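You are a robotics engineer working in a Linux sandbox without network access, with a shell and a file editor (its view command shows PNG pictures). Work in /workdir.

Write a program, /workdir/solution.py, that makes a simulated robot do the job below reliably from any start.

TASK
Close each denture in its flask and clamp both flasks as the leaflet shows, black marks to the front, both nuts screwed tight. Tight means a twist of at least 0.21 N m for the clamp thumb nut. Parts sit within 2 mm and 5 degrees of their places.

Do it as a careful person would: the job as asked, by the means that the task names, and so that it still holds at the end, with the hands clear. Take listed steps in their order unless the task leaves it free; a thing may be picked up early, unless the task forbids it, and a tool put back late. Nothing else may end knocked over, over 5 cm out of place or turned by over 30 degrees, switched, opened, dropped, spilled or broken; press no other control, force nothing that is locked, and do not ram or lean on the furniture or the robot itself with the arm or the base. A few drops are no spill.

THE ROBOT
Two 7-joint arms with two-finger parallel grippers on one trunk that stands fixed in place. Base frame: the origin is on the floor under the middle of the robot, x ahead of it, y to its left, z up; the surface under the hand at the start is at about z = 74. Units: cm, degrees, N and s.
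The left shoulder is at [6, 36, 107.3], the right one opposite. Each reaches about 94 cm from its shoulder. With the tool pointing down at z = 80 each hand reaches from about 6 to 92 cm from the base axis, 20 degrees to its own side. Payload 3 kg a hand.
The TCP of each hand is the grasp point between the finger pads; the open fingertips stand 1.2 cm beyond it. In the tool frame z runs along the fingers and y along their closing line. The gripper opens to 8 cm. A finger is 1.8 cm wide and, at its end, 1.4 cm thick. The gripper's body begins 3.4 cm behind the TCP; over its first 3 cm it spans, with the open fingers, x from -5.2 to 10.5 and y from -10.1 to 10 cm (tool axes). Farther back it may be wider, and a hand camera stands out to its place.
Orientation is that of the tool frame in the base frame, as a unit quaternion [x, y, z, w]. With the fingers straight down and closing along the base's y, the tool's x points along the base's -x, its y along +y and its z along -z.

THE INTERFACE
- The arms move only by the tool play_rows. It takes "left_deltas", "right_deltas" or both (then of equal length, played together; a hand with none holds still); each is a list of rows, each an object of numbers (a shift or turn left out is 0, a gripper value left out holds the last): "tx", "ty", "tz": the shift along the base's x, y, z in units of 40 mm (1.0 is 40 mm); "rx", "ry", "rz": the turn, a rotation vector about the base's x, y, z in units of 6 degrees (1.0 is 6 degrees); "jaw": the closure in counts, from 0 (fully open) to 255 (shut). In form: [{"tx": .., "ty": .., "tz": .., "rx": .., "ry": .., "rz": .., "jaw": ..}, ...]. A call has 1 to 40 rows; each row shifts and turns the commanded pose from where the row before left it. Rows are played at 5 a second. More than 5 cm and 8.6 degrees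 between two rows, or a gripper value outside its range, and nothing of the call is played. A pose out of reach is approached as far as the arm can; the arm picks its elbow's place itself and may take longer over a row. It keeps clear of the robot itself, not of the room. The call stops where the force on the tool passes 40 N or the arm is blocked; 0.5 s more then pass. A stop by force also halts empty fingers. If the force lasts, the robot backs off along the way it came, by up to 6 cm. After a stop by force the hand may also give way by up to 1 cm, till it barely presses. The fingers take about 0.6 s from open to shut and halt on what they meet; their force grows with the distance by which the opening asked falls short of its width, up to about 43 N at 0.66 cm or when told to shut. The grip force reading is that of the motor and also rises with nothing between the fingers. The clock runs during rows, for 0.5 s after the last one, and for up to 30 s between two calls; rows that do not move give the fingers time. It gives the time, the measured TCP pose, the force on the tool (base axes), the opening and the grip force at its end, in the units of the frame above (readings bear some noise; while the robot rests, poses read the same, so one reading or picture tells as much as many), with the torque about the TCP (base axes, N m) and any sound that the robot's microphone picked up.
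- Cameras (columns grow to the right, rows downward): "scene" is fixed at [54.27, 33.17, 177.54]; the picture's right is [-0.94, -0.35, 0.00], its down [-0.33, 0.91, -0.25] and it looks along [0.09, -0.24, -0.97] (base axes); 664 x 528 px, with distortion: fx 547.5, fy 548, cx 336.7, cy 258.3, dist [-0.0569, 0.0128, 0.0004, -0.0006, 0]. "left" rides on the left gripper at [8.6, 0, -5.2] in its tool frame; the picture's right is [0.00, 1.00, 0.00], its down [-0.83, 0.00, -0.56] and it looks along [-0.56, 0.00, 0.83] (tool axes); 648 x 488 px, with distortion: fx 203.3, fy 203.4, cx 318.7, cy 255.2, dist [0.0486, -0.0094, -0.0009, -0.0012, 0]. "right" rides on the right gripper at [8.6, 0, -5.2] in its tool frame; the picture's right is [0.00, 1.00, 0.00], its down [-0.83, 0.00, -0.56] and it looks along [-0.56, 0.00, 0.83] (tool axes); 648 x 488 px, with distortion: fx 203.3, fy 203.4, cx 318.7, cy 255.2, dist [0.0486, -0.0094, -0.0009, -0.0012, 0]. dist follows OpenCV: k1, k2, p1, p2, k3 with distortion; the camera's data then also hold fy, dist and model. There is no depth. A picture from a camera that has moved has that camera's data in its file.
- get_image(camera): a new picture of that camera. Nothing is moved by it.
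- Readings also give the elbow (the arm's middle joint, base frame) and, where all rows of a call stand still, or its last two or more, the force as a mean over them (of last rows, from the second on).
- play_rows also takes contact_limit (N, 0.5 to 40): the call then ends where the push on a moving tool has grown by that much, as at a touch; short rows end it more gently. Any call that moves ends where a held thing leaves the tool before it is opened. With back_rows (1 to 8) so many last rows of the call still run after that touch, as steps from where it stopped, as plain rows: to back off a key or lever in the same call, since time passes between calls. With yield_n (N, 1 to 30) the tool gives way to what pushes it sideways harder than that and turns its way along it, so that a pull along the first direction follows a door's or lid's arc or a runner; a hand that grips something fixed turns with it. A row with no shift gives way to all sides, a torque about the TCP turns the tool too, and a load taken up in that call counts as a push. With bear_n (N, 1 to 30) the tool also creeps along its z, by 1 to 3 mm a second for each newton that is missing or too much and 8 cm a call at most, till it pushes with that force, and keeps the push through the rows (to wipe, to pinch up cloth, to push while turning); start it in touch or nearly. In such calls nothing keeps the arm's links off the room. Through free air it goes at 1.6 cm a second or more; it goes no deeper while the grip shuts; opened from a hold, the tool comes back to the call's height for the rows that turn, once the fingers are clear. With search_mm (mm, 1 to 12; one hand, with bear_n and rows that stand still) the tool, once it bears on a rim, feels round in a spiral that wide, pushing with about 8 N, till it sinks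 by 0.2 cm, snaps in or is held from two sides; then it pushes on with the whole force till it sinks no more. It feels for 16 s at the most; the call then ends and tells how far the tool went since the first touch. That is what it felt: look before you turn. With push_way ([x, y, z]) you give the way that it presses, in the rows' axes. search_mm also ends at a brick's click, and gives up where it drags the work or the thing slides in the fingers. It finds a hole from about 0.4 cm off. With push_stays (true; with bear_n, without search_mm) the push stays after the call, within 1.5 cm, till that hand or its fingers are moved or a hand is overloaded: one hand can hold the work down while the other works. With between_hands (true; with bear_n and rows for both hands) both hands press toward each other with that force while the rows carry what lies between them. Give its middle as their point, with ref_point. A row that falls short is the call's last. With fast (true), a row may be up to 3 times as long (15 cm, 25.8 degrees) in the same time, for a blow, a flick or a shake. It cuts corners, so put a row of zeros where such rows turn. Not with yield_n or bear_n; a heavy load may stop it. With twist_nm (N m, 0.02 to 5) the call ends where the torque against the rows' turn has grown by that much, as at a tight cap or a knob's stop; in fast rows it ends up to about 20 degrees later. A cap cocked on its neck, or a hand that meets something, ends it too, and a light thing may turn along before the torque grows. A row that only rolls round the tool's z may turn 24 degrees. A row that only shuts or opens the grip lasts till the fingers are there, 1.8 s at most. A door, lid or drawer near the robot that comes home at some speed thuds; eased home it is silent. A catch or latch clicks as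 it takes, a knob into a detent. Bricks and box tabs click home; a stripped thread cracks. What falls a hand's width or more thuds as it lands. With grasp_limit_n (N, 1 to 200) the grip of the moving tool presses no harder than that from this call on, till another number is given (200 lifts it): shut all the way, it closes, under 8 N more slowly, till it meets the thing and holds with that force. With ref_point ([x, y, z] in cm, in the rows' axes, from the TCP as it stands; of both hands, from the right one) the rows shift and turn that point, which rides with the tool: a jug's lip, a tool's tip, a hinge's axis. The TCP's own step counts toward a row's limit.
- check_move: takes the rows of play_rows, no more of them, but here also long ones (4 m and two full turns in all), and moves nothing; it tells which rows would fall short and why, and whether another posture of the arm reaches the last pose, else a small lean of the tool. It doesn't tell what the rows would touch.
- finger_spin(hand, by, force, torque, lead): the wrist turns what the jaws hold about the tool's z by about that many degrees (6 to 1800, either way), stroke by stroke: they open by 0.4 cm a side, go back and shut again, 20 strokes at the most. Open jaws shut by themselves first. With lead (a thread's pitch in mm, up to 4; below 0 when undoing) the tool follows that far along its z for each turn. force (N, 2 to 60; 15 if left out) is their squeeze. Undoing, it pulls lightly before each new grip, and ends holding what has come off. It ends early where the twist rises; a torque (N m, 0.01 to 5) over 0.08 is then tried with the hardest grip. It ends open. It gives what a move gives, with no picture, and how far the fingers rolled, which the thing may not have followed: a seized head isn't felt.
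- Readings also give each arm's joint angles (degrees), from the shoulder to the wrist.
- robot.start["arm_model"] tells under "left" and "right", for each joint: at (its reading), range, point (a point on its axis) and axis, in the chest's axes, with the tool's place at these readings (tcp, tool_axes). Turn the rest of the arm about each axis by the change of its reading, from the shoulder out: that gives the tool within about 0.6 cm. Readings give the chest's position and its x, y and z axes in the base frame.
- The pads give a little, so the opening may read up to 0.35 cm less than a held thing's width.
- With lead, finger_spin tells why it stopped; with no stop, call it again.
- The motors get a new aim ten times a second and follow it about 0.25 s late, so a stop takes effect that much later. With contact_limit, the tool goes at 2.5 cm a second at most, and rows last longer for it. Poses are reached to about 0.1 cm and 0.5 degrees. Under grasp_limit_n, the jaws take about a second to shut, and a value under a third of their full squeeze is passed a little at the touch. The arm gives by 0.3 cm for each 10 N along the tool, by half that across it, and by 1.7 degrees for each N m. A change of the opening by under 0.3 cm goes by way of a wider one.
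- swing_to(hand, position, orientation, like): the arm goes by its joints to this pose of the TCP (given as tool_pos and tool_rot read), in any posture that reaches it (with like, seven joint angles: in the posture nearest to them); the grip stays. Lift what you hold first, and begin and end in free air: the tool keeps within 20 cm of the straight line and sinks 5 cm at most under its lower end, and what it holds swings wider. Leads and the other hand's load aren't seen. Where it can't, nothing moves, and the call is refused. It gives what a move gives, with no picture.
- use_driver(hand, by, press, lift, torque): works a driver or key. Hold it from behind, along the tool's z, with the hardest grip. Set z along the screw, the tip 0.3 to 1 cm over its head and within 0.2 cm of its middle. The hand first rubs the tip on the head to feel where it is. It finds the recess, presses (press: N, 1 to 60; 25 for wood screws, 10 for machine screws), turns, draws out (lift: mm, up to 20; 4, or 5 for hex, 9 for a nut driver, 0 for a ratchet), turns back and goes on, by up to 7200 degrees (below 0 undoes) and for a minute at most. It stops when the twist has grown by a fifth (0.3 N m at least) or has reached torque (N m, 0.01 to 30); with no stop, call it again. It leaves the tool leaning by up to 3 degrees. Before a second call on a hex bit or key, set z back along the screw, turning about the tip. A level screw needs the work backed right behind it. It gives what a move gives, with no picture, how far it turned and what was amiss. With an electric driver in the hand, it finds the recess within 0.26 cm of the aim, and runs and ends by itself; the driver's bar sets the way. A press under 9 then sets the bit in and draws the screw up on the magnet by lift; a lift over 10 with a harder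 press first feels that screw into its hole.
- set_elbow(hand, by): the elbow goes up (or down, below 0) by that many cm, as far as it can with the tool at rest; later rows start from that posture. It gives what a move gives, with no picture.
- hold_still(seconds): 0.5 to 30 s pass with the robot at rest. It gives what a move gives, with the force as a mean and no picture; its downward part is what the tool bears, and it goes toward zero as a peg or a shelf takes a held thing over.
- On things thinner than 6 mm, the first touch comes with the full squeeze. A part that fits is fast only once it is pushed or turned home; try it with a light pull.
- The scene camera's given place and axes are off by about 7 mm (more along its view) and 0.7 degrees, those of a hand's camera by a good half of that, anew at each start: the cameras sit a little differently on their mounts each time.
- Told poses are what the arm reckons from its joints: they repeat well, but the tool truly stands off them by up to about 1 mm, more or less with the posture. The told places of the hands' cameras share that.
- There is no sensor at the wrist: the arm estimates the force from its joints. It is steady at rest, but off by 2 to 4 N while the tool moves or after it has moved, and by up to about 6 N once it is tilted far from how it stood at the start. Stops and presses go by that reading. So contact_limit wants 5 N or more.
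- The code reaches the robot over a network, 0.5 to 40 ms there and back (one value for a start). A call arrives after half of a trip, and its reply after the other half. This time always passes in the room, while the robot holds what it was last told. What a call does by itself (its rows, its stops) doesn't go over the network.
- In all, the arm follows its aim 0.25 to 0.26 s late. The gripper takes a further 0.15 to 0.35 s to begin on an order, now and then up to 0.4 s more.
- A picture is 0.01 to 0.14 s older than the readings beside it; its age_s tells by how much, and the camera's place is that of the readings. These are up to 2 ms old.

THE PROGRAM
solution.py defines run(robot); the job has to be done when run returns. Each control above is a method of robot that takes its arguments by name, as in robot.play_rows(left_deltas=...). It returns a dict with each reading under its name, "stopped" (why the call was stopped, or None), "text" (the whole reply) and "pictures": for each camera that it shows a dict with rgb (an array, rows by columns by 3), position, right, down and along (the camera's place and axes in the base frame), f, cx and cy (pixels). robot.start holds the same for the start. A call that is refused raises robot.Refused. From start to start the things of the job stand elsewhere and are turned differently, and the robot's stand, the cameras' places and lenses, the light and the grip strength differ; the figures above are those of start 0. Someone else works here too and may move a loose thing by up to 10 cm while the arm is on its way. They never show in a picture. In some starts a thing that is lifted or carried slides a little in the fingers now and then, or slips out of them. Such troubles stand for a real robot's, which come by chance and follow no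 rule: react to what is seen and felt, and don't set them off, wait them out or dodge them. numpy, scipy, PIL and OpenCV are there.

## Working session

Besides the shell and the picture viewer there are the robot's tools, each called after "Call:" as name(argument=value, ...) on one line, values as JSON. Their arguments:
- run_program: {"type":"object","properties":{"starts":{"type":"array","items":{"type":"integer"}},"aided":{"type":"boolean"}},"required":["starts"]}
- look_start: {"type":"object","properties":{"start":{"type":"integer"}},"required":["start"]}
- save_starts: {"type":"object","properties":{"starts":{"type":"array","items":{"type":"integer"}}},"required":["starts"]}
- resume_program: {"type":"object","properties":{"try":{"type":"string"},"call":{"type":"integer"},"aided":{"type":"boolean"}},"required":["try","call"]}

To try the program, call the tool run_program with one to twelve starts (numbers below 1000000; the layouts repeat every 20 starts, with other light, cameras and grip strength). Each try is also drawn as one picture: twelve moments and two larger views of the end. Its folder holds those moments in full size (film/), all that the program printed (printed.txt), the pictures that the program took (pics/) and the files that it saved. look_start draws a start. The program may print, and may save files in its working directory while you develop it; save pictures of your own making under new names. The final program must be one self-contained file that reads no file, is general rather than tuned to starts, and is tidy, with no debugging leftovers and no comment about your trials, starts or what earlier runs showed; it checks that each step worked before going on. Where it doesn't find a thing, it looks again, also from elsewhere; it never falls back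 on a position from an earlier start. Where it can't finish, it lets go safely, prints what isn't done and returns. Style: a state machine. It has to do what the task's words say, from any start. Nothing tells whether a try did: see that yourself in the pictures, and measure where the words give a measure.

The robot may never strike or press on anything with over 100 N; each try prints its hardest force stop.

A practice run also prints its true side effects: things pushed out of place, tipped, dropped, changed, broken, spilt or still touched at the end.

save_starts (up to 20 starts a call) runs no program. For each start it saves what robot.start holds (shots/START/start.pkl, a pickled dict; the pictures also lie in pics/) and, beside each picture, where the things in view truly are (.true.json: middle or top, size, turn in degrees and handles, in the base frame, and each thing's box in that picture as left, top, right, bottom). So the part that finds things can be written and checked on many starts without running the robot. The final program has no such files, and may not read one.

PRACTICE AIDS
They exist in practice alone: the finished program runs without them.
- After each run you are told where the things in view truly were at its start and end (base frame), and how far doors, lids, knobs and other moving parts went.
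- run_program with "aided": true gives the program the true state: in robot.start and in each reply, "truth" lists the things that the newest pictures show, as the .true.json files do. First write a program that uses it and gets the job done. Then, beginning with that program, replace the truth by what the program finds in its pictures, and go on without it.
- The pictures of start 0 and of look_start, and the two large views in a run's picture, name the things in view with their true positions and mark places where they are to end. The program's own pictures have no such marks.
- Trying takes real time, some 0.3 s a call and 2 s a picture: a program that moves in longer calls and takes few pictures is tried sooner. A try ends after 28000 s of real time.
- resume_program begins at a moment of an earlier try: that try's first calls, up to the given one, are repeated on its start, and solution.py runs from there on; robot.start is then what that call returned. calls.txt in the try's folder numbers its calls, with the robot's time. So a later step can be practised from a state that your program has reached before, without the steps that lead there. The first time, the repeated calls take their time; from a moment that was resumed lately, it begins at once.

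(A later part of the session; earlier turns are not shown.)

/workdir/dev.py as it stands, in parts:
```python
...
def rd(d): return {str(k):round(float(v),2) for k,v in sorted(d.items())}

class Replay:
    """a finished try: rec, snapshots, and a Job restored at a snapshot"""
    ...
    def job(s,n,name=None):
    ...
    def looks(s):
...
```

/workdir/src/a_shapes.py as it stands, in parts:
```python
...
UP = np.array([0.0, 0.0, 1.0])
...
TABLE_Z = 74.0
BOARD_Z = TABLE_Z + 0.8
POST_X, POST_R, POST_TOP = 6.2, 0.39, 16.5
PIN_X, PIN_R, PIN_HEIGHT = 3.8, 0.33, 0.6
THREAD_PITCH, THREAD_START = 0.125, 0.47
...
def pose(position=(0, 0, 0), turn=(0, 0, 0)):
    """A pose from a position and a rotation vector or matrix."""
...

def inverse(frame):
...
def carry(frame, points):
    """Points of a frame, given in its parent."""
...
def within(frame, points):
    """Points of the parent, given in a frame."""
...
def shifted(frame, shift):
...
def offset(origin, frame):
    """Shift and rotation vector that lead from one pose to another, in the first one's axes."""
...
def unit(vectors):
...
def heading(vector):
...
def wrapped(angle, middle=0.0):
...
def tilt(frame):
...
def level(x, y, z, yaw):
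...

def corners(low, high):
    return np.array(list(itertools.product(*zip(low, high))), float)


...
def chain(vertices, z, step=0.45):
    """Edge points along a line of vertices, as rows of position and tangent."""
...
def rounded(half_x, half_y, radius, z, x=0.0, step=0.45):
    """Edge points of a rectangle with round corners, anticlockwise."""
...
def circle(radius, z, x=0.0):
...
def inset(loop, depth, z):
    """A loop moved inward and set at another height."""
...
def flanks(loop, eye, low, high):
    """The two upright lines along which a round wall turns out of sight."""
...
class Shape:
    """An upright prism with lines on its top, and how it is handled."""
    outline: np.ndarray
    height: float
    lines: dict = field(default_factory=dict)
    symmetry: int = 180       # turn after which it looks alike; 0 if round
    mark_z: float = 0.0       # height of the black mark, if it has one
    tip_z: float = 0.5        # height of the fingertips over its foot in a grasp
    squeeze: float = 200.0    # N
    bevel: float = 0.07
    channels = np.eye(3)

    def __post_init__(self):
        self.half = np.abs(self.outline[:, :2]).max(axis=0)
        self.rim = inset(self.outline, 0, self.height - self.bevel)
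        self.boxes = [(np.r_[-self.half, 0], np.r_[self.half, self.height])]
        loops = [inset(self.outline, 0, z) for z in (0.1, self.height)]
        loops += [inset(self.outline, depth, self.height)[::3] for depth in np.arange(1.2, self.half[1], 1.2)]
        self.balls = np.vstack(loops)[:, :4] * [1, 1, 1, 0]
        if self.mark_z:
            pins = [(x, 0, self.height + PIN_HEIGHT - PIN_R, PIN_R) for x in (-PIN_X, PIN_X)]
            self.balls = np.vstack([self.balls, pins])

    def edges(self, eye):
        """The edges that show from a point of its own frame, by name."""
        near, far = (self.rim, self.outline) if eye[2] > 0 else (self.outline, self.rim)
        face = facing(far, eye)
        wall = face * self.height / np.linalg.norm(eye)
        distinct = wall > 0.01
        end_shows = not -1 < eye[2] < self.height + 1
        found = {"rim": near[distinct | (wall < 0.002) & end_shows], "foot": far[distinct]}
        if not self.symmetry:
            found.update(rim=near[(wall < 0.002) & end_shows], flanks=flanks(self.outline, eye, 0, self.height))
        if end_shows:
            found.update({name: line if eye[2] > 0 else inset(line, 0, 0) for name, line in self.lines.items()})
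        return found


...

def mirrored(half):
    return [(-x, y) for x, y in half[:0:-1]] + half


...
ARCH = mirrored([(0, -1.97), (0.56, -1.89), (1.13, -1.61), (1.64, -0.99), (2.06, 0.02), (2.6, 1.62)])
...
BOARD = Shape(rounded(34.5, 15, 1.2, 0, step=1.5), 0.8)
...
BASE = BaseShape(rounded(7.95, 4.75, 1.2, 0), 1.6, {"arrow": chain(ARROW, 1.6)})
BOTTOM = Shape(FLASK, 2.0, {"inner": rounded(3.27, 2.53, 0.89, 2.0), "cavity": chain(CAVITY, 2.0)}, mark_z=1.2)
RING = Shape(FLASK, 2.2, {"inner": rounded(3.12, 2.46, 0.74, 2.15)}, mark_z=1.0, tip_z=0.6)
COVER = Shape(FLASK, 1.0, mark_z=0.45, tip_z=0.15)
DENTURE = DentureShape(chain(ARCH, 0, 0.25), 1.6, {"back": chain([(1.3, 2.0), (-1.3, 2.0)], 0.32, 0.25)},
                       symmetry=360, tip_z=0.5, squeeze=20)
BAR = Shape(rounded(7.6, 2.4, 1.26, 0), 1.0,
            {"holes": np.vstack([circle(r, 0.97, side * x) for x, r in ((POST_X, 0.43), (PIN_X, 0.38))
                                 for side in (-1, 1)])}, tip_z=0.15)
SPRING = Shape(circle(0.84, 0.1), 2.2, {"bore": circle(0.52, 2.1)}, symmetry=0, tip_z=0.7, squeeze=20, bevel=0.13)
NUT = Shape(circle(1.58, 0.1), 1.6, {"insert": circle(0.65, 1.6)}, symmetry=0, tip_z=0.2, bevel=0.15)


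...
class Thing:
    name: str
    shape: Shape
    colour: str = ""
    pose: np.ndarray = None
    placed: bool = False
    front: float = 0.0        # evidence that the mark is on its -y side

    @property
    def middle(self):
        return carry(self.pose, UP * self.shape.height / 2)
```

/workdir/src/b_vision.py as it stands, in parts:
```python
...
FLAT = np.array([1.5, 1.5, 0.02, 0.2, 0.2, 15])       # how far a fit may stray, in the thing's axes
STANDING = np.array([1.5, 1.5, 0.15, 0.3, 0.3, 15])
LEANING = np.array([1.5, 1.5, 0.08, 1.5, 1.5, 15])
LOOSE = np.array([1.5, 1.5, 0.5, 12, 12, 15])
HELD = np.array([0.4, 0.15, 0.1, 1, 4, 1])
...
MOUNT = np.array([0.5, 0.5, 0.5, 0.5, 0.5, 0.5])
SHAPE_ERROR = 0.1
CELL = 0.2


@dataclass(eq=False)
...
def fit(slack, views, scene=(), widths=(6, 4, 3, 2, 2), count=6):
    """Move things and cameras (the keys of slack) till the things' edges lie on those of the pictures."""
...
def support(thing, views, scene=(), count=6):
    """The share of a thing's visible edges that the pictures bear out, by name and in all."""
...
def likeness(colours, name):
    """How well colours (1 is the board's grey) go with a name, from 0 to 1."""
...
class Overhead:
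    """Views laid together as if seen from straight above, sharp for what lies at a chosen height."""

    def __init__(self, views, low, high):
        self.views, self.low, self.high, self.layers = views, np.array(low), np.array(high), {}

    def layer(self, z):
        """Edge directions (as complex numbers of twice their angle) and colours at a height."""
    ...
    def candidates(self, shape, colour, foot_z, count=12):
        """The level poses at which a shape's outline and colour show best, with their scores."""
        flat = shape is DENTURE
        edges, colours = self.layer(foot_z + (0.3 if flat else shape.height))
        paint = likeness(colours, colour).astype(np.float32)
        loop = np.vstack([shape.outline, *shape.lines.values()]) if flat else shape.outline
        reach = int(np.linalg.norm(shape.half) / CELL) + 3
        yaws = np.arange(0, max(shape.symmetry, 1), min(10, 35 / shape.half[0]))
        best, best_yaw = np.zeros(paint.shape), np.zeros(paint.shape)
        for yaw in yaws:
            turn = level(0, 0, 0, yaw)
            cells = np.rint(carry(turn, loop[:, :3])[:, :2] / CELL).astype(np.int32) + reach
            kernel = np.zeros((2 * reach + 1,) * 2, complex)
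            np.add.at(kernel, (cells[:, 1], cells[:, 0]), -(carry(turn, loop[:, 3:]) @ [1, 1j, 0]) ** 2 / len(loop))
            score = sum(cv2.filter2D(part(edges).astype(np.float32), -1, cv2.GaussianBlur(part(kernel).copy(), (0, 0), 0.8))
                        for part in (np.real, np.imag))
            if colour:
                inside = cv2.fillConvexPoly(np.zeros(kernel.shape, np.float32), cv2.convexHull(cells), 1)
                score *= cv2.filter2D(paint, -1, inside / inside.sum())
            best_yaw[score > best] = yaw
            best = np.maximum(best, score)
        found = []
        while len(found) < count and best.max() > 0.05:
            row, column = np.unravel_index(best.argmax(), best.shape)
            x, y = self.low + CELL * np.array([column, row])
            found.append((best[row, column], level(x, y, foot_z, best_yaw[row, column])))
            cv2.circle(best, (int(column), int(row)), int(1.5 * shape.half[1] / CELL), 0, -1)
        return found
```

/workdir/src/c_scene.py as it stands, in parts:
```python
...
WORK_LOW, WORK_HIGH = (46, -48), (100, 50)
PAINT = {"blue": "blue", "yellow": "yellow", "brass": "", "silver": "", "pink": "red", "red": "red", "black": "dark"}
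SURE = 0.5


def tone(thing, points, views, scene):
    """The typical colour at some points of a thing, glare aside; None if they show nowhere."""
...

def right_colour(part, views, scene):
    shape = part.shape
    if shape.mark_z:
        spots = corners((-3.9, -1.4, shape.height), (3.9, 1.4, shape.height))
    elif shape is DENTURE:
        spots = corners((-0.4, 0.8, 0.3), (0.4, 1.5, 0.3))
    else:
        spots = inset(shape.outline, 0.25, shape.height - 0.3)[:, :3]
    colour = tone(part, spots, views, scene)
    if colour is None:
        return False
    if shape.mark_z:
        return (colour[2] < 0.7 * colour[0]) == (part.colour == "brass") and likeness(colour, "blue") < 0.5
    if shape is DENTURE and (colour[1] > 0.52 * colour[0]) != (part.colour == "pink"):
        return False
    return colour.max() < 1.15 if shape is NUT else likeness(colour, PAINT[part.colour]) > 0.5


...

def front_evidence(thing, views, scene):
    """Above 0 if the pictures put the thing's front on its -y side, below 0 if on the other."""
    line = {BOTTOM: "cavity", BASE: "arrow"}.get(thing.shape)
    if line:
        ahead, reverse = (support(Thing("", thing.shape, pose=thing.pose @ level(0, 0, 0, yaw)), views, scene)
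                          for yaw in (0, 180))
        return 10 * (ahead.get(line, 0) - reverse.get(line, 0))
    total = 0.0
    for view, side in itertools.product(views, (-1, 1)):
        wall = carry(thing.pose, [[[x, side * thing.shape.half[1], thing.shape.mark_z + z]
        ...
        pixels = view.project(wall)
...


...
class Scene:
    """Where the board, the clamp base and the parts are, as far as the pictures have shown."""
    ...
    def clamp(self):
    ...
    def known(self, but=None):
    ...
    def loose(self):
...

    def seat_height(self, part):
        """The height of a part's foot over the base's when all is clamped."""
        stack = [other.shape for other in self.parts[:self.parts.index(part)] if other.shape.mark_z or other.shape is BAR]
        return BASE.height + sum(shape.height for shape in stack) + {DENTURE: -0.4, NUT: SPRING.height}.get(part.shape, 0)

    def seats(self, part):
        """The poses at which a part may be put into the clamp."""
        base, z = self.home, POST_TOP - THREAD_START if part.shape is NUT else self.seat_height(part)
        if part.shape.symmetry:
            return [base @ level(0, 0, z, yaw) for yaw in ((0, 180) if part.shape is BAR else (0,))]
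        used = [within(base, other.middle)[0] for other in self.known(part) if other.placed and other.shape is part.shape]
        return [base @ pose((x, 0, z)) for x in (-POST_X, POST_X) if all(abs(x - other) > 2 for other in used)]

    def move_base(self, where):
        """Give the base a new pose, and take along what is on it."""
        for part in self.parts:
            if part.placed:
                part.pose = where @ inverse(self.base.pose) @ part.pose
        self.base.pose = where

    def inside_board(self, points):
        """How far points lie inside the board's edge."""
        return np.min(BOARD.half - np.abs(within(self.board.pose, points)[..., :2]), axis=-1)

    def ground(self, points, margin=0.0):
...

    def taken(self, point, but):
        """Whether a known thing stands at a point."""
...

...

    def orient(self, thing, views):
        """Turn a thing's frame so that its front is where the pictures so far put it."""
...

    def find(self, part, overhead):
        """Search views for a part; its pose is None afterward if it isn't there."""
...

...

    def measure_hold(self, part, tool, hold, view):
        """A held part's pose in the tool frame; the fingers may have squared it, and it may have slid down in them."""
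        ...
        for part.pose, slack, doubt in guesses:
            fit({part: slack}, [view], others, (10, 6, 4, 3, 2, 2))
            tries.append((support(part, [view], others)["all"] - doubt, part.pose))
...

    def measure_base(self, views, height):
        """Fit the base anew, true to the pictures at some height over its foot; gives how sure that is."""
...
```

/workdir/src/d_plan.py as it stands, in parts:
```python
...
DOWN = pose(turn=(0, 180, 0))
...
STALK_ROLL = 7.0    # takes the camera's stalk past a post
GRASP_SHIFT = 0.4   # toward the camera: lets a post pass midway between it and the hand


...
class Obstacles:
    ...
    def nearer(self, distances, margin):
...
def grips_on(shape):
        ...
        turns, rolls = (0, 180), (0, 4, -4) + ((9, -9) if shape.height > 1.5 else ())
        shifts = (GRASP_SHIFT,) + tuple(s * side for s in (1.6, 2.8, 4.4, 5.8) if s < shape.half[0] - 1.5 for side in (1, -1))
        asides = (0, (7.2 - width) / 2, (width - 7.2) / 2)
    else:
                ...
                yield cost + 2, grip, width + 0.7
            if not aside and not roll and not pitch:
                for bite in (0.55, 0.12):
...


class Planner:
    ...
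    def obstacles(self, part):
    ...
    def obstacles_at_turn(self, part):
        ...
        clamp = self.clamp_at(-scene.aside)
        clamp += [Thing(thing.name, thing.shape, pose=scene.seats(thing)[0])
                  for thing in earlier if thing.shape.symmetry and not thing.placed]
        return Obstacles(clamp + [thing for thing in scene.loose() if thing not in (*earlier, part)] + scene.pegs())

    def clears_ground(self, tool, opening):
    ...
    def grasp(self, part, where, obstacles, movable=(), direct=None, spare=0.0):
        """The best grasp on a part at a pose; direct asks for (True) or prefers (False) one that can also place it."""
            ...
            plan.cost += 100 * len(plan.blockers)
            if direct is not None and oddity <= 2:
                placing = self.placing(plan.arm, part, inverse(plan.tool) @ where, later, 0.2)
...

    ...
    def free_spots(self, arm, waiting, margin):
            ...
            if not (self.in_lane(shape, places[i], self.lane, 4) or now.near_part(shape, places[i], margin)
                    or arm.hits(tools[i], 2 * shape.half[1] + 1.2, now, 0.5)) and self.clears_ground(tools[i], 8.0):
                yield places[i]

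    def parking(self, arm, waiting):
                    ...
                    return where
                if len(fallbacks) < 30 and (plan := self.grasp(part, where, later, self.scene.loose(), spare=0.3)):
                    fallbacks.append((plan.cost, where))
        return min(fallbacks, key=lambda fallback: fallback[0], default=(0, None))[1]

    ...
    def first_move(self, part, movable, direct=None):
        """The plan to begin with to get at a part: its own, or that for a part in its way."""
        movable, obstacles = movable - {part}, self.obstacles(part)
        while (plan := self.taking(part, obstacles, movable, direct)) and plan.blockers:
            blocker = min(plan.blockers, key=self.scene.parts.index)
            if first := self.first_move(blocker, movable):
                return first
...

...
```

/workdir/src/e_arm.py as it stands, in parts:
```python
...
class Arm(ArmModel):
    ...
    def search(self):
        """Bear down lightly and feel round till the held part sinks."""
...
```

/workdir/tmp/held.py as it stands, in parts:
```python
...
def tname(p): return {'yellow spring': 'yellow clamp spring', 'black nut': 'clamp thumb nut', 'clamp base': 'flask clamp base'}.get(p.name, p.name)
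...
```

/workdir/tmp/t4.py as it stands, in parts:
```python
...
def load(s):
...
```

```bash
cd /workdir
cat > tmp/a.py <<'E'
from tmp.ed import ed
ed('a','chain(ARCH, 0.08, 0.25)','chain(ARCH, 0, 0.25)')
ed('c','''        guesses += [(shifted(square, slide''','''        guesses += [(tool @ pose(turn=(0, pitch, 0)) @ inverse(tool) @ square, HELD, 0.05) for pitch in (-7, 7)]
        guesses += [(shifted(square, slide''')
E
./py tmp/a.py; time ./py tmp/acc.py 1 '028_start[02]' '030_*'
```

```text
030_0:134 pink denture [ 0.19  0.02  0.09  0.1  -0.1  -0.55  0.02] 0.65
rel: toward-cam, lateral, z | part, base toward-cam | yaw | world x
bottom   18 [-0.06 -0.01 -0.07 -0.08 -0.02  0.2  -0.  ] [0.03 0.04 0.04 0.04 0.04 0.27 0.04]
denture  14 [ 0.04  0.02 -0.03 -0.   -0.04  0.03  0.02] [0.08 0.05 0.05 0.08 0.07 0.61 0.05]
ring     16 [-0.01  0.02  0.01 -0.02 -0.02  0.13 -0.01] [0.04 0.03 0.04 0.07 0.05 0.36 0.03]
cover    14 [-0.04  0.03 -0.01 -0.06 -0.02  0.13 -0.02] [0.05 0.05 0.04 0.06 0.05 0.32 0.05]
bar      9 [ 0.06 -0.01  0.09  0.05 -0.05  0.85 -0.01] [0.03 0.08 0.04 0.05 0.06 0.58 0.08]
spring   10 [-0.02  0.02  0.01  0.02  0.05  0.   -0.02] [0.08 0.05 0.04 0.09 0.05 0.   0.06]
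nut      10 [-0.01  0.01 -0.01 -0.02  0.04  0.    0.03] [0.05 0.04 0.03 0.07 0.08 0.   0.03]
real	0m55.031s
user	0m54.751s
sys	0m0.144s
```

```bash
cd /workdir && cat > tmp/a.py <<'E'
from tmp.ed import ed
ed('a',
'''    bevel: float = 0.07
    channels = np.eye(3)

    def __post_init__(self):
''','''    bevel: float = 0.07
    grip_x: float = 0.4       # the grasp's shift toward the camera: lets a post pass midway between it and the hand
    sinks: float = PIN_HEIGHT   # how much higher it stands if it has missed its seat
    widest_z: float = None    # height at which its outline shows, if not at the top
    channels = np.eye(3)

    def __post_init__(self):
        self.upright = self
''',
'''def mirrored(half):''','''class ToppledShape(Shape):
    """A shape that lies on its side or upside down."""

    def __init__(self, upright, righting, handle, *args, **options):
        super().__init__(*args, squeeze=upright.squeeze, **options)
        self.upright = upright
        self.righting = righting    # the upright shape's frame in this one
        self.handle = handle        # where a second hand can grasp it from its proper top

    def edges(self, eye):
        if self.lines:
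            return super().edges(eye)
        return {name: np.c_[carry(self.righting, line[:, :3]), line[:, 3:] @ self.righting[:3, :3].T]
                for name, line in self.upright.edges(within(self.righting, eye)).items()}


def upside_down(shape, **lines):
    holes = np.vstack([circle(PIN_R, shape.height, x) for x in (-PIN_X, PIN_X)])[::3]
    return ToppledShape(shape, pose(shape.height * UP, (0, 180, 0)), (2.4, 0, shape.height - shape.tip_z - 1.2),
                        shape.outline, shape.height, {"holes": holes, **lines}, tip_z=0.6)


def mirrored(half):''',
'''                       symmetry=360, tip_z=0.5, squeeze=20)''','''                       symmetry=360, squeeze=20, grip_x=0.1, sinks=0.4, widest_z=0.3)''',
'chain(ARCH, 0, 0.25)','chain(ARCH, 0.02, 0.25)',
'''symmetry=0, tip_z=0.2, bevel=0.15)
''','''symmetry=0, tip_z=0.2, squeeze=20, bevel=0.15,
            sinks=THREAD_START)
TOPPLED = {BOTTOM: upside_down(BOTTOM), RING: upside_down(RING, **RING.lines), COVER: upside_down(COVER),
           SPRING: ToppledShape(SPRING, pose((-1.1, 0, 0.86), (0, 90, 0)), (1.3, 0, 0.86),
                                rounded(1.1, 0.84, 0.1, 0, step=0.15), 1.72, tip_z=0.15, grip_x=1.15, widest_z=0.86)}
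''',
'''    @property
    def middle(self):''','''    @property
    def kind(self):
        return self.shape.upright

    @property
    def toppled(self):
        return self.shape is not self.kind

    @property
    def middle(self):''')
ed('b','''    def __init__(self, views, low, high):''','''    def __init__(self, views, low=WORK_LOW, high=WORK_HIGH):''',
'CELL = 0.2\n','CELL = 0.2\nWORK_LOW, WORK_HIGH = (46, -48), (100, 50)\n',
'''        flat = shape is DENTURE
        edges, colours = self.layer(foot_z + (0.3 if flat else shape.height))''','''        edges, colours = self.layer(foot_z + (shape.widest_z or shape.height))''',
'if flat else shape.outline','if shape is DENTURE else shape.outline')
E
./py tmp/a.py; cat tmp/t6.py; cat tmp/t5.py | head -30; head -20 tmp/t4.py
```

```text
from tmp.t4 import *
keep=[0,1,3,4,5,7,8]
for s in range(int(sys.argv[1]),int(sys.argv[2])):
    P,V,cams,T=load(s); sc=Scene(); t0=time.time(); V=[v for i,v in enumerate(V) if i%10 in keep]
    by=[t for t in T if t['name']=='flask clamp base'][0]['centre'][1]
    sc.base.pose=Overhead(V[:2],WORK_LOW,WORK_HIGH).candidates(BASE,'blue',BOARD_Z)[0][1]
    fit({sc.base:FLAT,cams['left']:MOUNT,cams['right']:MOUNT},V,widths=(12,10,8,6,4,3,2,2),count=20); sc.orient(sc.base,V)
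    ov=Overhead(V,WORK_LOW,WORK_HIGH)
    c=ov.candidates(BOARD,'',TABLE_Z); sc.board.pose=c[0][1]; fit({sc.board:FLAT},V,[sc.base],count=20); t1=time.time()
    out=[]
    for p in sorted(sc.parts,key=lambda p:-p.shape.half[0]):
        if not sc.find(p,ov): out.append('MISSING '+p.name); continue
        t=min([t for t in T if t['name']==tname(p)],key=lambda t:np.linalg.norm(t['centre']-p.middle)); T.remove(t)
        e=carry(p.pose,[0,0,t['size'][2]/2])-t['centre']; a=wrapped(heading(p.pose[:3,0])-t['yaw'])
        if p.shape is BAR: a=(a+90)%180-90
        if abs(e).max()>.3 or p.shape.symmetry and abs(a)>3 or p.shape.mark_z and p.front<1.5: out.append(f'{p.name} {e} {a:.0f} {p.front:.1f}')
    print(s,offset(level(74,by,74.8,-90),sc.base.pose)[[0,1,5]],sc.board.pose[:2,3]-[71,by],round(c[0][0],2),round(t1-t0),round(time.time()-t1),out,flush=True)
from tmp.t4 import *
store=pickle.load(open('tmp/store.pkl','rb'))
def scene(s):
    P,V,cams,T=load(s); sc=Scene(); c,b,ps=store[s]
    for k,x in zip(cams.values(),c): k.pose=x
    sc.base.pose=b; sc.board.pose=level(71,b[1,3],74,-90)
    for p,x in zip(sc.parts,ps): p.pose=x
    return sc,V
if __name__=='__main__':
  rows=[]
  for s in range(20,40):
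    sc,V=scene(s)
    for p in sc.parts:
        if p.shape.mark_z:
            e=mark_evidence(p,V,sc.known())
            if e<2.5:
                ims=[]
                for v in V:
                  for side in(-1,1):
                    eye=within(p.pose,v.pose[:3,3]); h=.5*203*(abs(eye[1])-2.9)/np.linalg.norm(eye)**2
                    if side*eye[1]>6 and v.sees(carry(p.pose,[[0,side*2.9,.8]]),sc.known(p)).all():
                        X,Z=np.meshgrid(np.arange(-3.5,3.5,.04),np.arange(2.6,-.4,-.04))
                        im=v.sample(v.project(carry(p.pose,np.stack([X,X*0+side*2.9,Z],-1))),v.picture['rgb'])[:,:,::-1].copy()
                        cv2.putText(im,f'{s} {side} {e:.1f}',(2,10),0,.35,(0,255,255),1); ims.append((h,im))
                ims=[i for h,i in sorted(ims,key=lambda x:-x[0])][:7]; ims+=[ims[0]*0]*(7-len(ims)); rows.append(np.hstack(ims))
  cv2.imwrite('tmp/a.png',np.vstack(rows))
from dev import *
import collections
def load(s):
    f=f'runs/019_start{s}' if s>=30 else f'runs/017_start{s}' if s!=22 else 'runs/018_start22'
    P=pickle.load(open(f+'/survey.pkl','rb')); cams={h:Camera() for h in SIDE}
    order=[1,11]; V={i:mkview(P[i],cams) for i in order}; V=[V.get(i) or mkview(p,cams) for i,p in enumerate(P)]
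    T={}
    for p in P:
        for t in p['truth']: T[(t['name'],round(t['centre'][0]/2),round(t['centre'][1]/2))]=t
    return P,V,cams,list(T.values())
def tname(p): return {'yellow spring':'yellow clamp spring','black nut':'clamp thumb nut','clamp base':'flask clamp base'}.get(p.name,p.name)
if __name__=='__main__':
  S=collections.defaultdict(list); store={}
  for s in range(20,40):
    P,V,cams,T=load(s); sc=Scene()
    by=[t for t in T if t['name']=='flask clamp base'][0]['centre'][1]
    sc.base.pose=level(74,by,74.8,-90); sc.board.pose=level(71,by,74,-90)
    fit({sc.base:FLAT,cams['left']:MOUNT,cams['right']:MOUNT},V,widths=(10,8,6,4,3,2,2),count=20)
    tr={}
    for p in sc.parts:
```

```bash
cd /workdir && cat > tmp/a.py <<'E'
from tmp.ed import ed
ed('a','found.update(rim=near[(wall < 0.002) & end_shows], flanks=flanks(self.outline, eye, 0, self.height))',
'''found["rim"] = near[wall < 0.002 if end_shows else distinct]
            found["flanks"] = flanks(self.outline, eye, 0, self.height)''')
ed('c','WORK_LOW, WORK_HIGH = (46, -48), (100, 50)\n','',
'SURE = 0.5\n','''SURE = 0.5          # share of a thing's edges that must show for it to count as seen
SEAT_GAP = 0.07     # the parts stand this much higher than their sizes add up to
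NEARBY = (10, 6, 4, 3, 2, 2)    # search widths in pixels for a thing that was seen from farther off
''',
('def right_colour(','def front_evidence('),'''def metal_tone(part, views, scene):
    return tone(part, corners((-3.9, -1.4, part.shape.height), (3.9, 1.4, part.shape.height)), views, scene)


def right_colour(part, views, scene):
    shape = part.shape
    if part.kind.mark_z:
        colour = metal_tone(part, views, scene)
    elif shape is DENTURE:
        colour = tone(part, corners((-0.4, 0.8, 0.3), (0.4, 1.5, 0.3)), views, scene)
    else:
        colour = tone(part, inset(shape.outline, 0.25, shape.widest_z or shape.height - 0.3)[:, :3], views, scene)
    if colour is None:
        return False
    if part.kind.mark_z:
        return (colour[2] < 0.7 * colour[0]) == (part.colour == "brass") and likeness(colour, "blue") < 0.5
    if shape is DENTURE and (colour[1] > 0.52 * colour[0]) != (part.colour == "pink"):
        return False
    return colour.max() < 1.15 if shape is NUT else likeness(colour, PAINT[part.colour]) > 0.5


def right_build(part, views, scene):
    """Whether what lies at a flask part's pose is a bottom, a ring or a cover like it, and the same way up."""
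    def shows(shape, line, yaw=0):
        probe = Thing("", shape, pose=part.pose @ level(0, 0, part.shape.height - shape.height, yaw))
        return support(probe, views, scene).get(line, 0) > 0.4
    hollow = shows(RING, "inner") or shows(BOTTOM, "inner")
    if part.toppled:
        holes = tone(part, [(x, 0, part.shape.height) for x in (-PIN_X, PIN_X)], views, scene)
        on_pins = tilt(part.pose) > 5 and holes is not None and holes[0] < 0.6 * metal_tone(part, views, scene)[0]
        return on_pins and hollow == (part.kind is RING)
    if shows(BOTTOM, "cavity") or shows(BOTTOM, "cavity", 180):
        return part.shape is BOTTOM
    return part.shape is (RING if hollow else COVER)


''',
('    def seat_height(','    def move_base('),'''    def seat_height(self, part):
        """The height of a part's foot over the base's when all is clamped."""
        below = [other.kind for other in self.parts[:self.parts.index(part)]]
        stack = sum(shape.height for shape in below if shape.mark_z or shape is BAR)
        return BASE.height + SEAT_GAP + stack + {DENTURE: -DENTURE.sinks, NUT: SPRING.height}.get(part.kind, 0)

    def seats(self, part):
        """The poses at which a part may be put into the clamp."""
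        base, z = self.home, POST_TOP - THREAD_START if part.kind is NUT else self.seat_height(part)
        if part.kind.symmetry:
            return [base @ level(0, 0, z, yaw) for yaw in ((0, 180) if part.kind is BAR else (0,))]
        used = [within(base, twin.middle)[0] for twin in self.clamp() if twin.kind is part.kind and twin is not part]
        return [base @ pose((x, 0, z)) for x in (-POST_X, POST_X) if all(abs(x - other) > 2 for other in used)]

    def seated(self, part):
        """Whether a part's pose is that of a seat. Only the first part has nothing to centre it, so it must be nearer."""
        points = part.shape.outline[:, :3] if part.shape.symmetry else np.zeros((1, 3))
        for seat in () if part.toppled else self.seats(part):
            errors = carry(part.pose, points) - carry(seat, points)
            if errors[:, 2].max() < 0.32 and np.hypot(*errors.T[:2]).max() < (0.25 if part is self.parts[0] else 0.6):
                return errors[:, 2].min() > -1.5 and tilt(part.pose) < 9
        return False

''',
('    def taken(','    def orient('),'''    def taken(self, part):
        """Whether a part's foot would be inside or under another thing."""
        foot = carry(part.pose, 0.5 * UP)
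        return any(np.all(within(thing.pose, foot) * [[1, 1, 1], [-1, -1, 1]] < (*thing.shape.half, thing.shape.height))
                   for thing in self.known(part) if not (thing.placed and thing.shape is DENTURE))

    def burdens(self, part):
        """The loose parts that lie on a part."""
        found = set()
        for other in set(self.loose()) & set(self.known(part)):
            points = within(part.pose, carry(other.pose, other.shape.balls[:, :3]))
            if np.any(np.all(np.abs(points[:, :2]) < part.shape.half - 0.35, axis=1) & (points[:, 2] > part.shape.height)):
                found.add(other)
        return found

    def rests(self, shape, guess):
        """The ways a part can lie at about a pose: flat, on its pins, or leaning on the board's edge; with their slack."""
        flat = level(*guess[:2, 3], self.ground(guess[:3, 3], 0.5), heading(guess[:3, 0]))
        if shape is not shape.upright and shape.upright.mark_z:
            roll = np.degrees(PIN_HEIGHT / shape.half[1])
            return [(flat @ pose(PIN_HEIGHT * UP, (side * roll, 0, 0)), LEANING) for side in (-1, 1)]
        depth = self.inside_board(flat[:3, 3])
        depths = self.inside_board(carry(flat, shape.outline[:, :3]))
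        ways = [(flat, FLAT)]
        if depth < 0.5 and depths.max() > -0.2 and depths.min() < -1.5:
            inward = unit(np.array([self.inside_board(flat[:3, 3] + 0.01 * axis) - depth for axis in np.eye(3)]))
            slope = (BOARD_Z - TABLE_Z) / -depths.min()
            lean = pose(turn=np.cross(inward, UP) * np.degrees(np.arcsin(slope)))
            ways.append((pose((*flat[:2, 3], BOARD_Z + slope * depth), (lean @ flat)[:3, :3]), LEANING))
        return ways

    def refine(self, part, views, widths=NEARBY):
        """Fit a loose part, at rest on the ground unless the pictures say otherwise; gives how sure that is."""
        scene, start = self.known(part), part.pose
        fit({part: LOOSE}, views, scene, widths)
        tries = [(support(part, views, scene)["all"] - 0.1, part.pose)]
        for part.pose, slack in self.rests(part.shape, part.pose) + self.rests(part.shape, start):
            fit({part: slack}, views, scene, widths)
            tries.append((support(part, views, scene)["all"], part.pose))
        score, part.pose = max(tries, key=lambda item: item[0])
        return score if score > SURE else 0.0

    def recognise(self, part, views):
        """Whether what lies at a part's pose is no other known thing, and has the part's colour and build."""
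        scene = self.known(part)
        if self.taken(part) or not right_colour(part, views, scene):
            return False
        return not part.kind.mark_z or right_build(part, views, scene)

''',
('    def find(self','    def measure_hold('),'''    def search(self, part, shape, overhead, heights, leans=((0, 0, 0),)):
        """The best match for a part of some shape with its foot at about one of some heights: (score, shape, pose)."""
        views, tried, best = overhead.views, [], (0.0, shape.upright, None)
        guesses = [guess for z in heights for guess in overhead.candidates(shape, PAINT[part.colour], z)]
        for _, guess in sorted(guesses, key=lambda item: -item[0]):
            part.shape, part.pose = shape, guess
            if self.taken(part) or any(np.linalg.norm(guess[:3, 3] - other) < 1.5 for other in tried):
                continue
            tried.append(guess[:3, 3])
            for lean in leans:
                part.pose, part.front = guess @ pose(turn=lean), 0.0
                if shape is BOTTOM or len(leans) > 1:
                    fit({part: LOOSE}, views, self.known(part))
                    self.orient(part, views)
                score = self.refine(part, views, NEARBY[1:])
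                if score > best[0] and self.recognise(part, views):
                    best = score, shape, part.pose
            if best[0] > SURE + 0.15 or len(tried) == 8:
                break
        return best

    def find(self, part, overhead, astray=False):
        """Search for a part on the ground or, if it is astray, on other things; its pose is None if it isn't there."""
        if astray:
            top = max(thing.pose[2, 3] + thing.shape.height for thing in self.clamp())
            leans = ((0, 0, 0), (16, 0, 0), (-16, 0, 0), (0, 14, 0), (0, -14, 0))
            matches = [self.search(part, part.kind, overhead, (BOARD_Z + 0.8, BOARD_Z + 2, top, top + 0.8), leans)]
        else:
            shapes = [shape for shape in (part.kind, TOPPLED.get(part.kind)) if shape]
            matches = [self.search(part, shape, overhead, (BOARD_Z, TABLE_Z)) for shape in shapes]
        _, part.shape, part.pose = max(matches, key=lambda match: match[0])
        part.front = 0.0
        if part.pose is not None:
            self.orient(part, overhead.views)
        return part.pose is not None

    def spot_base(self, views):
        """Search for the base all over, without fitting it."""
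        for _, guess in Overhead(views).candidates(BASE, "blue", BOARD_Z, 1):
            self.move_base(aligned(guess, guess if self.base.pose is None else self.base.pose))
        return self.base.pose is not None

    def find_clamp(self, views):
        """Find the base; the first time also the board, and with the base how the cameras sit on their mounts."""
        if self.board.pose is not None:
            return self.measure_base(views) or self.spot_base(views) and self.measure_base(views)
        if not self.spot_base(views):
            return False
        cameras = {view.camera: MOUNT for view in views}
        for camera in cameras:
            camera.pose = pose()
        fit({self.base: FLAT, **cameras}, views, widths=(12, 10, 8, 6, 4, 3, 2, 2), count=20)
        if support(self.base, views)["all"] > SURE:
            self.orient(self.base, views)
            for _, guess in Overhead(views).candidates(BOARD, "", TABLE_Z, 1):
                self.board.pose = aligned(guess, self.base.pose)
                fit({self.board: FLAT}, views, [self.base], count=20)
                self.board.pose = level(*self.board.pose[:2, 3], TABLE_Z, heading(self.board.pose[:3, 0]))
        return self.board.pose is not None

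    def find_parts(self, views):
        """Confirm the loose parts, or search for them anew; gives those that are neither found nor under another."""
        overhead = Overhead(views)
        before = {part: (part.shape, part.pose) for part in sorted(self.loose(), key=lambda part: -part.kind.half[0])}
        for part in before:
            part.pose = None
        for part, (_, part.pose) in before.items():
            if part.pose is not None and not (self.refine(part, views, NEARBY[1:]) and self.recognise(part, views)):
                part.pose = None
        lost = [part for part in before if part.pose is None and not self.find(part, overhead)]
        lost = [part for part in lost if not self.find(part, overhead, astray=True)]
        for part in lost:
            part.shape, part.pose = before[part]
            if part.pose is not None and not self.burdens(part):
                part.pose = None
        return [part for part in lost if part.pose is None]

''',
'fit({part: slack}, [view], others, (10, 6, 4, 3, 2, 2))','fit({part: slack}, [view], others, NEARBY)',
('    def measure_base(',None),'''    def measure_base(self, views, height=BASE.height):
        """Fit the base anew, true to the pictures at some height over its foot; gives whether it is there."""
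        probe, others = Thing("", BASE, pose=self.base.pose), self.known(self.base)
        fit({probe: STANDING}, views, others, NEARBY)
        there = support(probe, views, others)["all"] > SURE
        if there:
            self.move_base(level(*carry(probe.pose, height * UP)[:2], BOARD_Z, heading(probe.pose[:3, 0])))
        return there
''')
ed('a','def corners(low','''def aligned(frame, other):
    """A pose, given a half turn about its z if that brings its x nearer to another's."""
    return frame @ level(0, 0, 0, 180 * (frame[:3, 0] @ other[:3, 0] < 0))


def corners(low''')
ed('d','GRASP_SHIFT = 0.4   # toward the camera: lets a post pass midway between it and the hand\n','',
('        shifts = (GRASP_SHIFT,)','        asides = (0, (7.2'),'''        shifts = [shape.grip_x] + [side * x for x in (1.6, 2.8, 4.4) if x < shape.half[0] - 1.5 for side in (1, -1)]
''',
'''    if shape is DENTURE:
        shifts = (0.1,)
''','',
'if not aside and not roll and not pitch:','if not aside and not roll and not pitch and shape is shape.upright:',
'''[Thing(thing.name, thing.shape, pose=scene.seats(thing)[0])
                  for thing in earlier if thing.shape.symmetry and not thing.placed]''','''[Thing(thing.name, thing.kind, pose=scene.seats(thing)[0])
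                  for thing in earlier if thing.kind.symmetry and not thing.placed]''',
'and self.clears_ground(tools[i], 8.0):','and self.clears_ground(shifted(tools[i], UP), 8.0):',
('                if len(fallbacks) < 30','        return min(fallbacks'),'''                if len(fallbacks) < 30:
                    plan = self.grasp(part, where, later, self.scene.loose(), spare=0.3)
                    fallbacks.append((plan.cost if plan else np.inf, where))
''',
'''        movable, obstacles = movable - {part}, self.obstacles(part)
''','''        movable, obstacles = movable - {part}, self.obstacles(part)
        if burdens := self.scene.burdens(part) & movable:
            return self.first_move(min(burdens, key=self.scene.parts.index), movable)
''',
'''if direct is not None and oddity <= 2:''','''if direct is not None and oddity <= 2 and not part.toppled:''')
E
./py tmp/a.py; cat > tmp/t6.py <<'E'
from tmp.t4 import *
keep=[0,1,3,4,5,7,8]
for s in eval(sys.argv[1]):
    P,V,cams,T=load(s); sc=Scene(); t0=time.time(); V=[v for i,v in enumerate(V) if i%10 in keep]
    by=[t for t in T if t['name']=='flask clamp base'][0]['centre'][1]
    ok=sc.find_clamp(V); t1=time.time(); out=['MISSING '+p.name for p in sc.find_parts(V)]
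    for p in sc.known(sc.base):
        t=min([t for t in T if t['name']==tname(p)],key=lambda t:np.linalg.norm(t['centre']-p.middle)); T.remove(t)
        e=carry(p.pose,[0,0,t['size'][2]/2])-t['centre']; a=wrapped(heading(p.pose[:3,0])-t['yaw'])
        if p.shape is BAR: a=(a+90)%180-90
        if p.toppled or sc.burdens(p) or abs(e).max()>.3 or p.shape.symmetry and abs(a)>3 or p.shape.mark_z and p.front<1.5: out.append(f'{p.name} {"TOPPLED"*p.toppled}{[b.name for b in sc.burdens(p)] or ""} {e} {a:.0f} {p.front:.1f}')
    r=[tone(p,[(x,0,p.shape.height) for x in(-PIN_X,PIN_X)],V,sc.known(p))[0]/metal_tone(p,V,sc.known(p))[0] for p in sc.known() if p.kind.mark_z]
    print(s,ok,offset(level(74,by,74.8,-90),sc.base.pose)[[0,1,5]],round(t1-t0),round(time.time()-t1),f'{min(r):.2f}',out,flush=True)
E
(./py tmp/t6.py 'range(20,30)' > tmp/o1 2>&1 &  ./py tmp/t6.py 'range(30,40)' > tmp/o2 2>&1; wait); cat tmp/o1 tmp/o2
```

```text
20 True [-0.12  0.01  0.23] 5 28 0.52 []
21 True [-0.05 -0.03  0.04] 5 26 0.49 []
22 True [-0.06  0.04 -0.01] 5 27 0.55 []
23 True [0.11 0.04 0.03] 5 25 0.52 []
24 True [ 0.04  0.02 -0.08] 5 28 0.47 []
25 True [ 0.04 -0.01 -0.04] 5 28 0.46 []
26 True [ 0.   -0.04  0.05] 5 24 0.54 []
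27 True [-0.02  0.03  0.13] 5 27 0.61 []
28 True [0.02 0.12 0.17] 5 26 0.49 []
29 True [ 0.01  0.02 -0.16] 5 27 0.53 ['brass flask cover  [-0.01 -0.09 -0.02] -1 1.0']
30 True [ 0.04  0.02 -0.18] 5 26 0.45 []
31 True [0.06 0.06 0.03] 5 27 0.46 []
32 True [-0.04  0.07  0.12] 5 26 0.46 []
33 True [0.02 0.07 0.05] 5 27 0.41 []
34 True [ 0.05  0.1  -0.12] 5 26 0.40 []
35 True [ 0.1  -0.05 -0.13] 5 27 0.46 []
36 True [ 0.05  0.06 -0.06] 5 25 0.51 []
37 True [ 0.11 -0.02 -0.  ] 5 24 0.44 []
38 True [ 0.12  0.02 -0.12] 5 26 0.46 ['silver flask cover  [ 0.01 -0.11 -0.02] 1 0.1']
39 True [-0.05 -0.   -0.1 ] 5 26 0.54 ['silver flask ring  [-0.06  0.   -0.01] -0 1.0']
```

```bash
cd /workdir && cat > tmp/a.py <<'E'
from dev import *
R=Replay('030_start13')
L=[n for n,s in R.looks() if s=='survey' and 389<n<=432]
js=[R.job(n,'look') for n in L]; j=js[0]; views=[x.view for x in js]
sc=j.scene; p=sc.parts[4]; p.pose=None; t0=time.time()
print(sc.find_clamp(views),[m.name for m in sc.find_parts(views)],time.time()-t0)
print(p.toppled,p.middle,tilt(p.pose),rd(support(p,views,sc.known(p))),tone(p,[(x,0,p.shape.height) for x in(-PIN_X,PIN_X)],views,sc.known(p))/metal_tone(p,views,sc.known(p)))
ov=Overhead(views); P=p.pose; 
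for sh in (BOTTOM,TOPPLED[BOTTOM],COVER,TOPPLED[COVER],TOPPLED[RING]): print(sc.search(p,sh,ov,(BOARD_Z,TABLE_Z))[0])
p.shape,p.pose=TOPPLED[BOTTOM],P
pl=j.planner.first_move(p,set(sc.loose()),False); print(pl.cost,pl.arm.hand,offset(p.pose@DOWN,pl.tool),pl.direct)
E
./py tmp/a.py; (./py tmp/t7.py 'range(20,30)' > tmp/o1 2>&1 &  ./py tmp/t7.py 'range(30,40)' > tmp/o2 2>&1; wait); cat tmp/o1 tmp/o2
```

```text
True [] 4.7424421310424805
True [63.47  9.75 76.34] 12.53965418214982 {'all': 0.85, 'foot': 0.44, 'holes': 0.86, 'rim': 0.98} [0.38 0.39 0.36]
0.0
0.8521527778722646
0.7527160378703971
0.8252551813802436
0.0
20 t24 PULL66 ..ring22 .cover26 .........nut21 .
21 t10 nut4 nut2 PULL64 .......cover24 ..spring36 .spring23 ...
22 t12 SLIDE+15 spring8 denture0 SLIDE-15 ...cover27 ..........
23 t24 cover0 SLIDE-9 bar24 SLIDE+9 bottom20 .........nut3 spring39 ...nut21 .
24 t34 cover0 SLIDE-9 cover9 SLIDE+9 ......ring20 .....nut33 .nut22 .
25 t16 ...cover20 .bottom26 ......spring35 .nut39 .nut22 .
26 t22 ring10 ....bottom20 .......nut33 .nut21 .
27 t47 bottom4 SLIDE-9 PULL51 cover5 SLIDE+9 ...cover20 .....bar33 .spring23 ...nut21 .
28 t16 cover0 SLIDE-9 PULL65 cover4 nut6 SLIDE+9 ......ring23 ....spring20 ...
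29 t29 bottom0 SLIDE+6 spring5 spring5 SLIDE-6 ..ring28 ..bottom20 ........nut21 .
30 t6 SLIDE+3 spring4 spring15 cover2 SLIDE-3 .............
31 t23 SLIDE+3 bottom23 SLIDE-3 ....bottom22 ...cover35 ....nut24 .nut21 .
32 t44 cover0 SLIDE+12 PULL54 bottom2 SLIDE-12 .denture34 .........spring21 .nut23 ..
33 t24 cover0 SLIDE+6 spring8 SLIDE-6 ....bottom33 ..ring20 ..bar28 ..spring37 .nut24 .nut22 .
34 t23 bottom0 SLIDE+12 spring13 SLIDE-12 ....bottom29 ...cover39 .bar70 ...nut26 .nut22 .
35 t21 spring8 .denture20 .......bar33 ....nut20 .
36 t28 SLIDE-3 ring21 SLIDE+3 .denture20 ........spring26 ..nut33 .nut22 .
37 t56 ring2 cover0 SLIDE+12 bottom24 SLIDE-12 spring10 .denture20 .......bar28 ..spring20 .nut23 ..
38 t23 cover0 SLIDE+6 spring9 SLIDE-6 ....bottom20 ......spring24 .nut23 .nut21 .
39 t17 ......ring25 ..bar26 .spring38 ...nut20 .Traceback (most recent call last):
  File "/workdir/tmp/a.py", line 11, in <module>
    pl=j.planner.first_move(p,set(sc.loose()),False); print(pl.cost,pl.arm.hand,offset(p.pose@DOWN,pl.tool),pl.direct)
  File "/workdir/src/d_plan.py", line 393, in first_move
    while (plan := self.taking(part, obstacles, movable, direct)) and plan.blockers:
                   ~~~~~~~~~~~^^^^^^^^^^^^^^^^^^^^^^^^^^^^^^^^^^
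  File "/workdir/src/d_plan.py", line 386, in taking
    return self.grasp(part, part.pose, obstacles, movable, direct) or self.pull(part, obstacles, movable)
           ~~~~~~~~~~^^^^^^^^^^^^^^^^^^^^^^^^^^^^^^^^^^^^^^^^^^^^^
  File "/workdir/src/d_plan.py", line 246, in grasp
    oddities, grips, openings = self.grips[part.shape]
                                ~~~~~~~~~~^^^^^^^^^^^^
KeyError: ToppledShape(outline=array([[ 4.49,  1.72,  0.  , -0.11,  0.99,  0.  ],
       [ 4.43,  2.01,  0.  , -0.33,  0.94,  0.  ],
       [ 4.3 ,  2.28,  0.  , -0.53,  0.85,  0.  ],
       [ 4.11,  2.51,  0.  , -0.71,  0.71,  0.  ],
       [ 3.88,  2.7 ,  0.  , -0.85,  0.53,  0.  ],
       [ 3.61,  2.83,  0.  , -0.94,  0.33,  0.  ],
       [ 3.32,  2.89,  0.  , -0.99,  0.11,  0.  ],
       [ 2.94,  2.9 ,  0.  , -1.  ,  0.  ,  0.  ],
       [ 2.49,  2.9 ,  0.  , -1.  ,  0.  ,  0.  ],
       [ 2.04,  2.9 ,  0.  , -1.  ,  0.  ,  0.  ],
       [ 1.59,  2.9 ,  0.  , -1.  ,  0.  ,  0.  ],
       [ 1.13,  2.9 ,  0.  , -1.  ,  0.  ,  0.  ],
       [ 0.68,  2.9 ,  0.  , -1.  ,  0.  ,  0.  ],
       [ 0.23,  2.9 ,  0.  , -1.  ,  0.  ,  0.  ],
       [-0.23,  2.9 ,  0.  , -1.  ,  0.  ,  0.  ],
       [-0.68,  2.9 ,  0.  , -1.  ,  0.  ,  0.  ],
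       [-1.13,  2.9 ,  0.  , -1.  ,  0.  ,  0.  ],
       [-1.58,  2.9 ,  0.  , -1.  ,  0.  ,  0.  ],
       [-2.04,  2.9 ,  0.  , -1.  ,  0.  ,  0.  ],
       [-2.49,  2.9 ,  0.  , -1.  ,  0.  ,  0.  ],
       [-2.94,  2.9 ,  0.  , -1.  ,  0.  ,  0.  ],
       [-3.32,  2.89,  0.  , -0.99, -0.11,  0.  ],
       [-3.61,  2.83,  0.  , -0.94, -0.33,  0.  ],
       [-3.88,  2.7 ,  0.  , -0.85, -0.53,  0.  ],
       [-4.11,  2.51,  0.  , -0.71, -0.71,  0.  ],
       [-4.3 ,  2.28,  0.  , -0.53, -0.85,  0.  ],
       [-4.43,  2.01,  0.  , -0.33, -0.94,  0.  ],
       [-4.49,  1.72,  0.  , -0.11, -0.99,  0.  ],
       [-4.5 ,  1.35,  0.  ,  0.  , -1.  ,  0.  ],
       [-4.5 ,  0.9 ,  0.  ,  0.  , -1.  ,  0.  ],
       [-4.5 ,  0.45,  0.  ,  0.  , -1.  ,  0.  ],
       [-4.5 ,  0.  ,  0.  ,  0.  , -1.  ,  0.  ],
       [-4.5 , -0.45,  0.  ,  0.  , -1.  ,  0.  ],
       [-4.5 , -0.9 ,  0.  ,  0.  , -1.  ,  0.  ],
       [-4.5 , -1.35,  0.  ,  0.  , -1.  ,  0.  ],
       [-4.49, -1.72,  0.  ,  0.11, -0.99,  0.  ],
       [-4.43, -2.01,  0.  ,  0.33, -0.94,  0.  ],
       [-4.3 , -2.28,  0.  ,  0.53, -0.85,  0.  ],
       [-4.11, -2.51,  0.  ,  0.71, -0.71,  0.  ],
       [-3.88, -2.7 ,  0.  ,  0.85, -0.53,  0.  ],
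       [-3.61, -2.83,  0.  ,  0.94, -0.33,  0.  ],
       [-3.32, -2.89,  0.  ,  0.99, -0.11,  0.  ],
       [-2.94, -2.9 ,  0.  ,  1.  ,  0.  ,  0.  ],
       [-2.49, -2.9 ,  0.  ,  1.  ,  0.  ,  0.  ],
       [-2.04, -2.9 ,  0.  ,  1.  ,  0.  ,  0.  ],
       [-1.59, -2.9 ,  0.  ,  1.  ,  0.  ,  0.  ],
       [-1.13, -2.9 ,  0.  ,  1.  ,  0.  ,  0.  ],
       [-0.68, -2.9 ,  0.  ,  1.  ,  0.  ,  0.  ],
       [-0.23, -2.9 ,  0.  ,  1.  ,  0.  ,  0.  ],
       [ 0.23, -2.9 ,  0.  ,  1.  ,  0.  ,  0.  ],
       [ 0.68, -2.9 ,  0.  ,  1.  ,  0.  ,  0.  ],
       [ 1.13, -2.9 ,  0.  ,  1.  ,  0.  ,  0.  ],
       [ 1.58, -2.9 ,  0.  ,  1.  ,  0.  ,  0.  ],
       [ 2.04, -2.9 ,  0.  ,  1.  ,  0.  ,  0.  ],
       [ 2.49, -2.9 ,  0.  ,  1.  ,  0.  ,  0.  ],
       [ 2.94, -2.9 ,  0.  ,  1.  ,  0.  ,  0.  ],
       [ 3.32, -2.89,  0.  ,  0.99,  0.11,  0.  ],
       [ 3.61, -2.83,  0.  ,  0.94,  0.33,  0.  ],
       [ 3.88, -2.7 ,  0.  ,  0.85,  0.53,  0.  ],
       [ 4.11, -2.51,  0.  ,  0.71,  0.71,  0.  ],
       [ 4.3 , -2.28,  0.  ,  0.53,  0.85,  0.  ],
       [ 4.43, -2.01,  0.  ,  0.33,  0.94,  0.  ],
       [ 4.49, -1.72,  0.  ,  0.11,  0.99,  0.  ],
       [ 4.5 , -1.35,  0.  ,  0.  ,  1.  ,  0.  ],
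       [ 4.5 , -0.9 ,  0.  ,  0.  ,  1.  ,  0.  ],
       [ 4.5 , -0.45,  0.  ,  0.  ,  1.  ,  0.  ],
       [ 4.5 , -0.  ,  0.  ,  0.  ,  1.  ,  0.  ],
       [ 4.5 ,  0.45,  0.  ,  0.  ,  1.  ,  0.  ],
       [ 4.5 ,  0.9 ,  0.  ,  0.  ,  1.  ,  0.  ],
       [ 4.5 ,  1.35,  0.  ,  0.  ,  1.  ,  0.  ]]), height=2.0, lines={'holes': array([[-3.47,  0.05,  2.  , -0.16,  0.99,  0.  ],
       [-3.65,  0.29,  2.  , -0.89,  0.45,  0.  ],
       [-3.95,  0.29,  2.  , -0.89, -0.45,  0.  ],
       [-4.13,  0.05,  2.  , -0.16, -0.99,  0.  ],
       [-4.03, -0.23,  2.  ,  0.71, -0.71,  0.  ],
       [-3.75, -0.33,  2.  ,  0.99,  0.16,  0.  ],
       [-3.51, -0.15,  2.  ,  0.45,  0.89,  0.  ],
       [ 4.09,  0.15,  2.  , -0.45,  0.89,  0.  ],
       [ 3.85,  0.33,  2.  , -0.99,  0.16,  0.  ],
       [ 3.57,  0.23,  2.  , -0.71, -0.71,  0.  ],
       [ 3.47, -0.05,  2.  ,  0.16, -0.99,  0.  ],
       [ 3.65, -0.29,  2.  ,  0.89, -0.45,  0.  ],
       [ 3.95, -0.29,  2.  ,  0.89,  0.45,  0.  ],
       [ 4.13, -0.05,  2.  ,  0.16,  0.99,  0.  ]])}, symmetry=180, mark_z=0.0, tip_z=0.6, squeeze=200.0, bevel=0.07, grip_x=0.4, sinks=0.6, widest_z=None)
```

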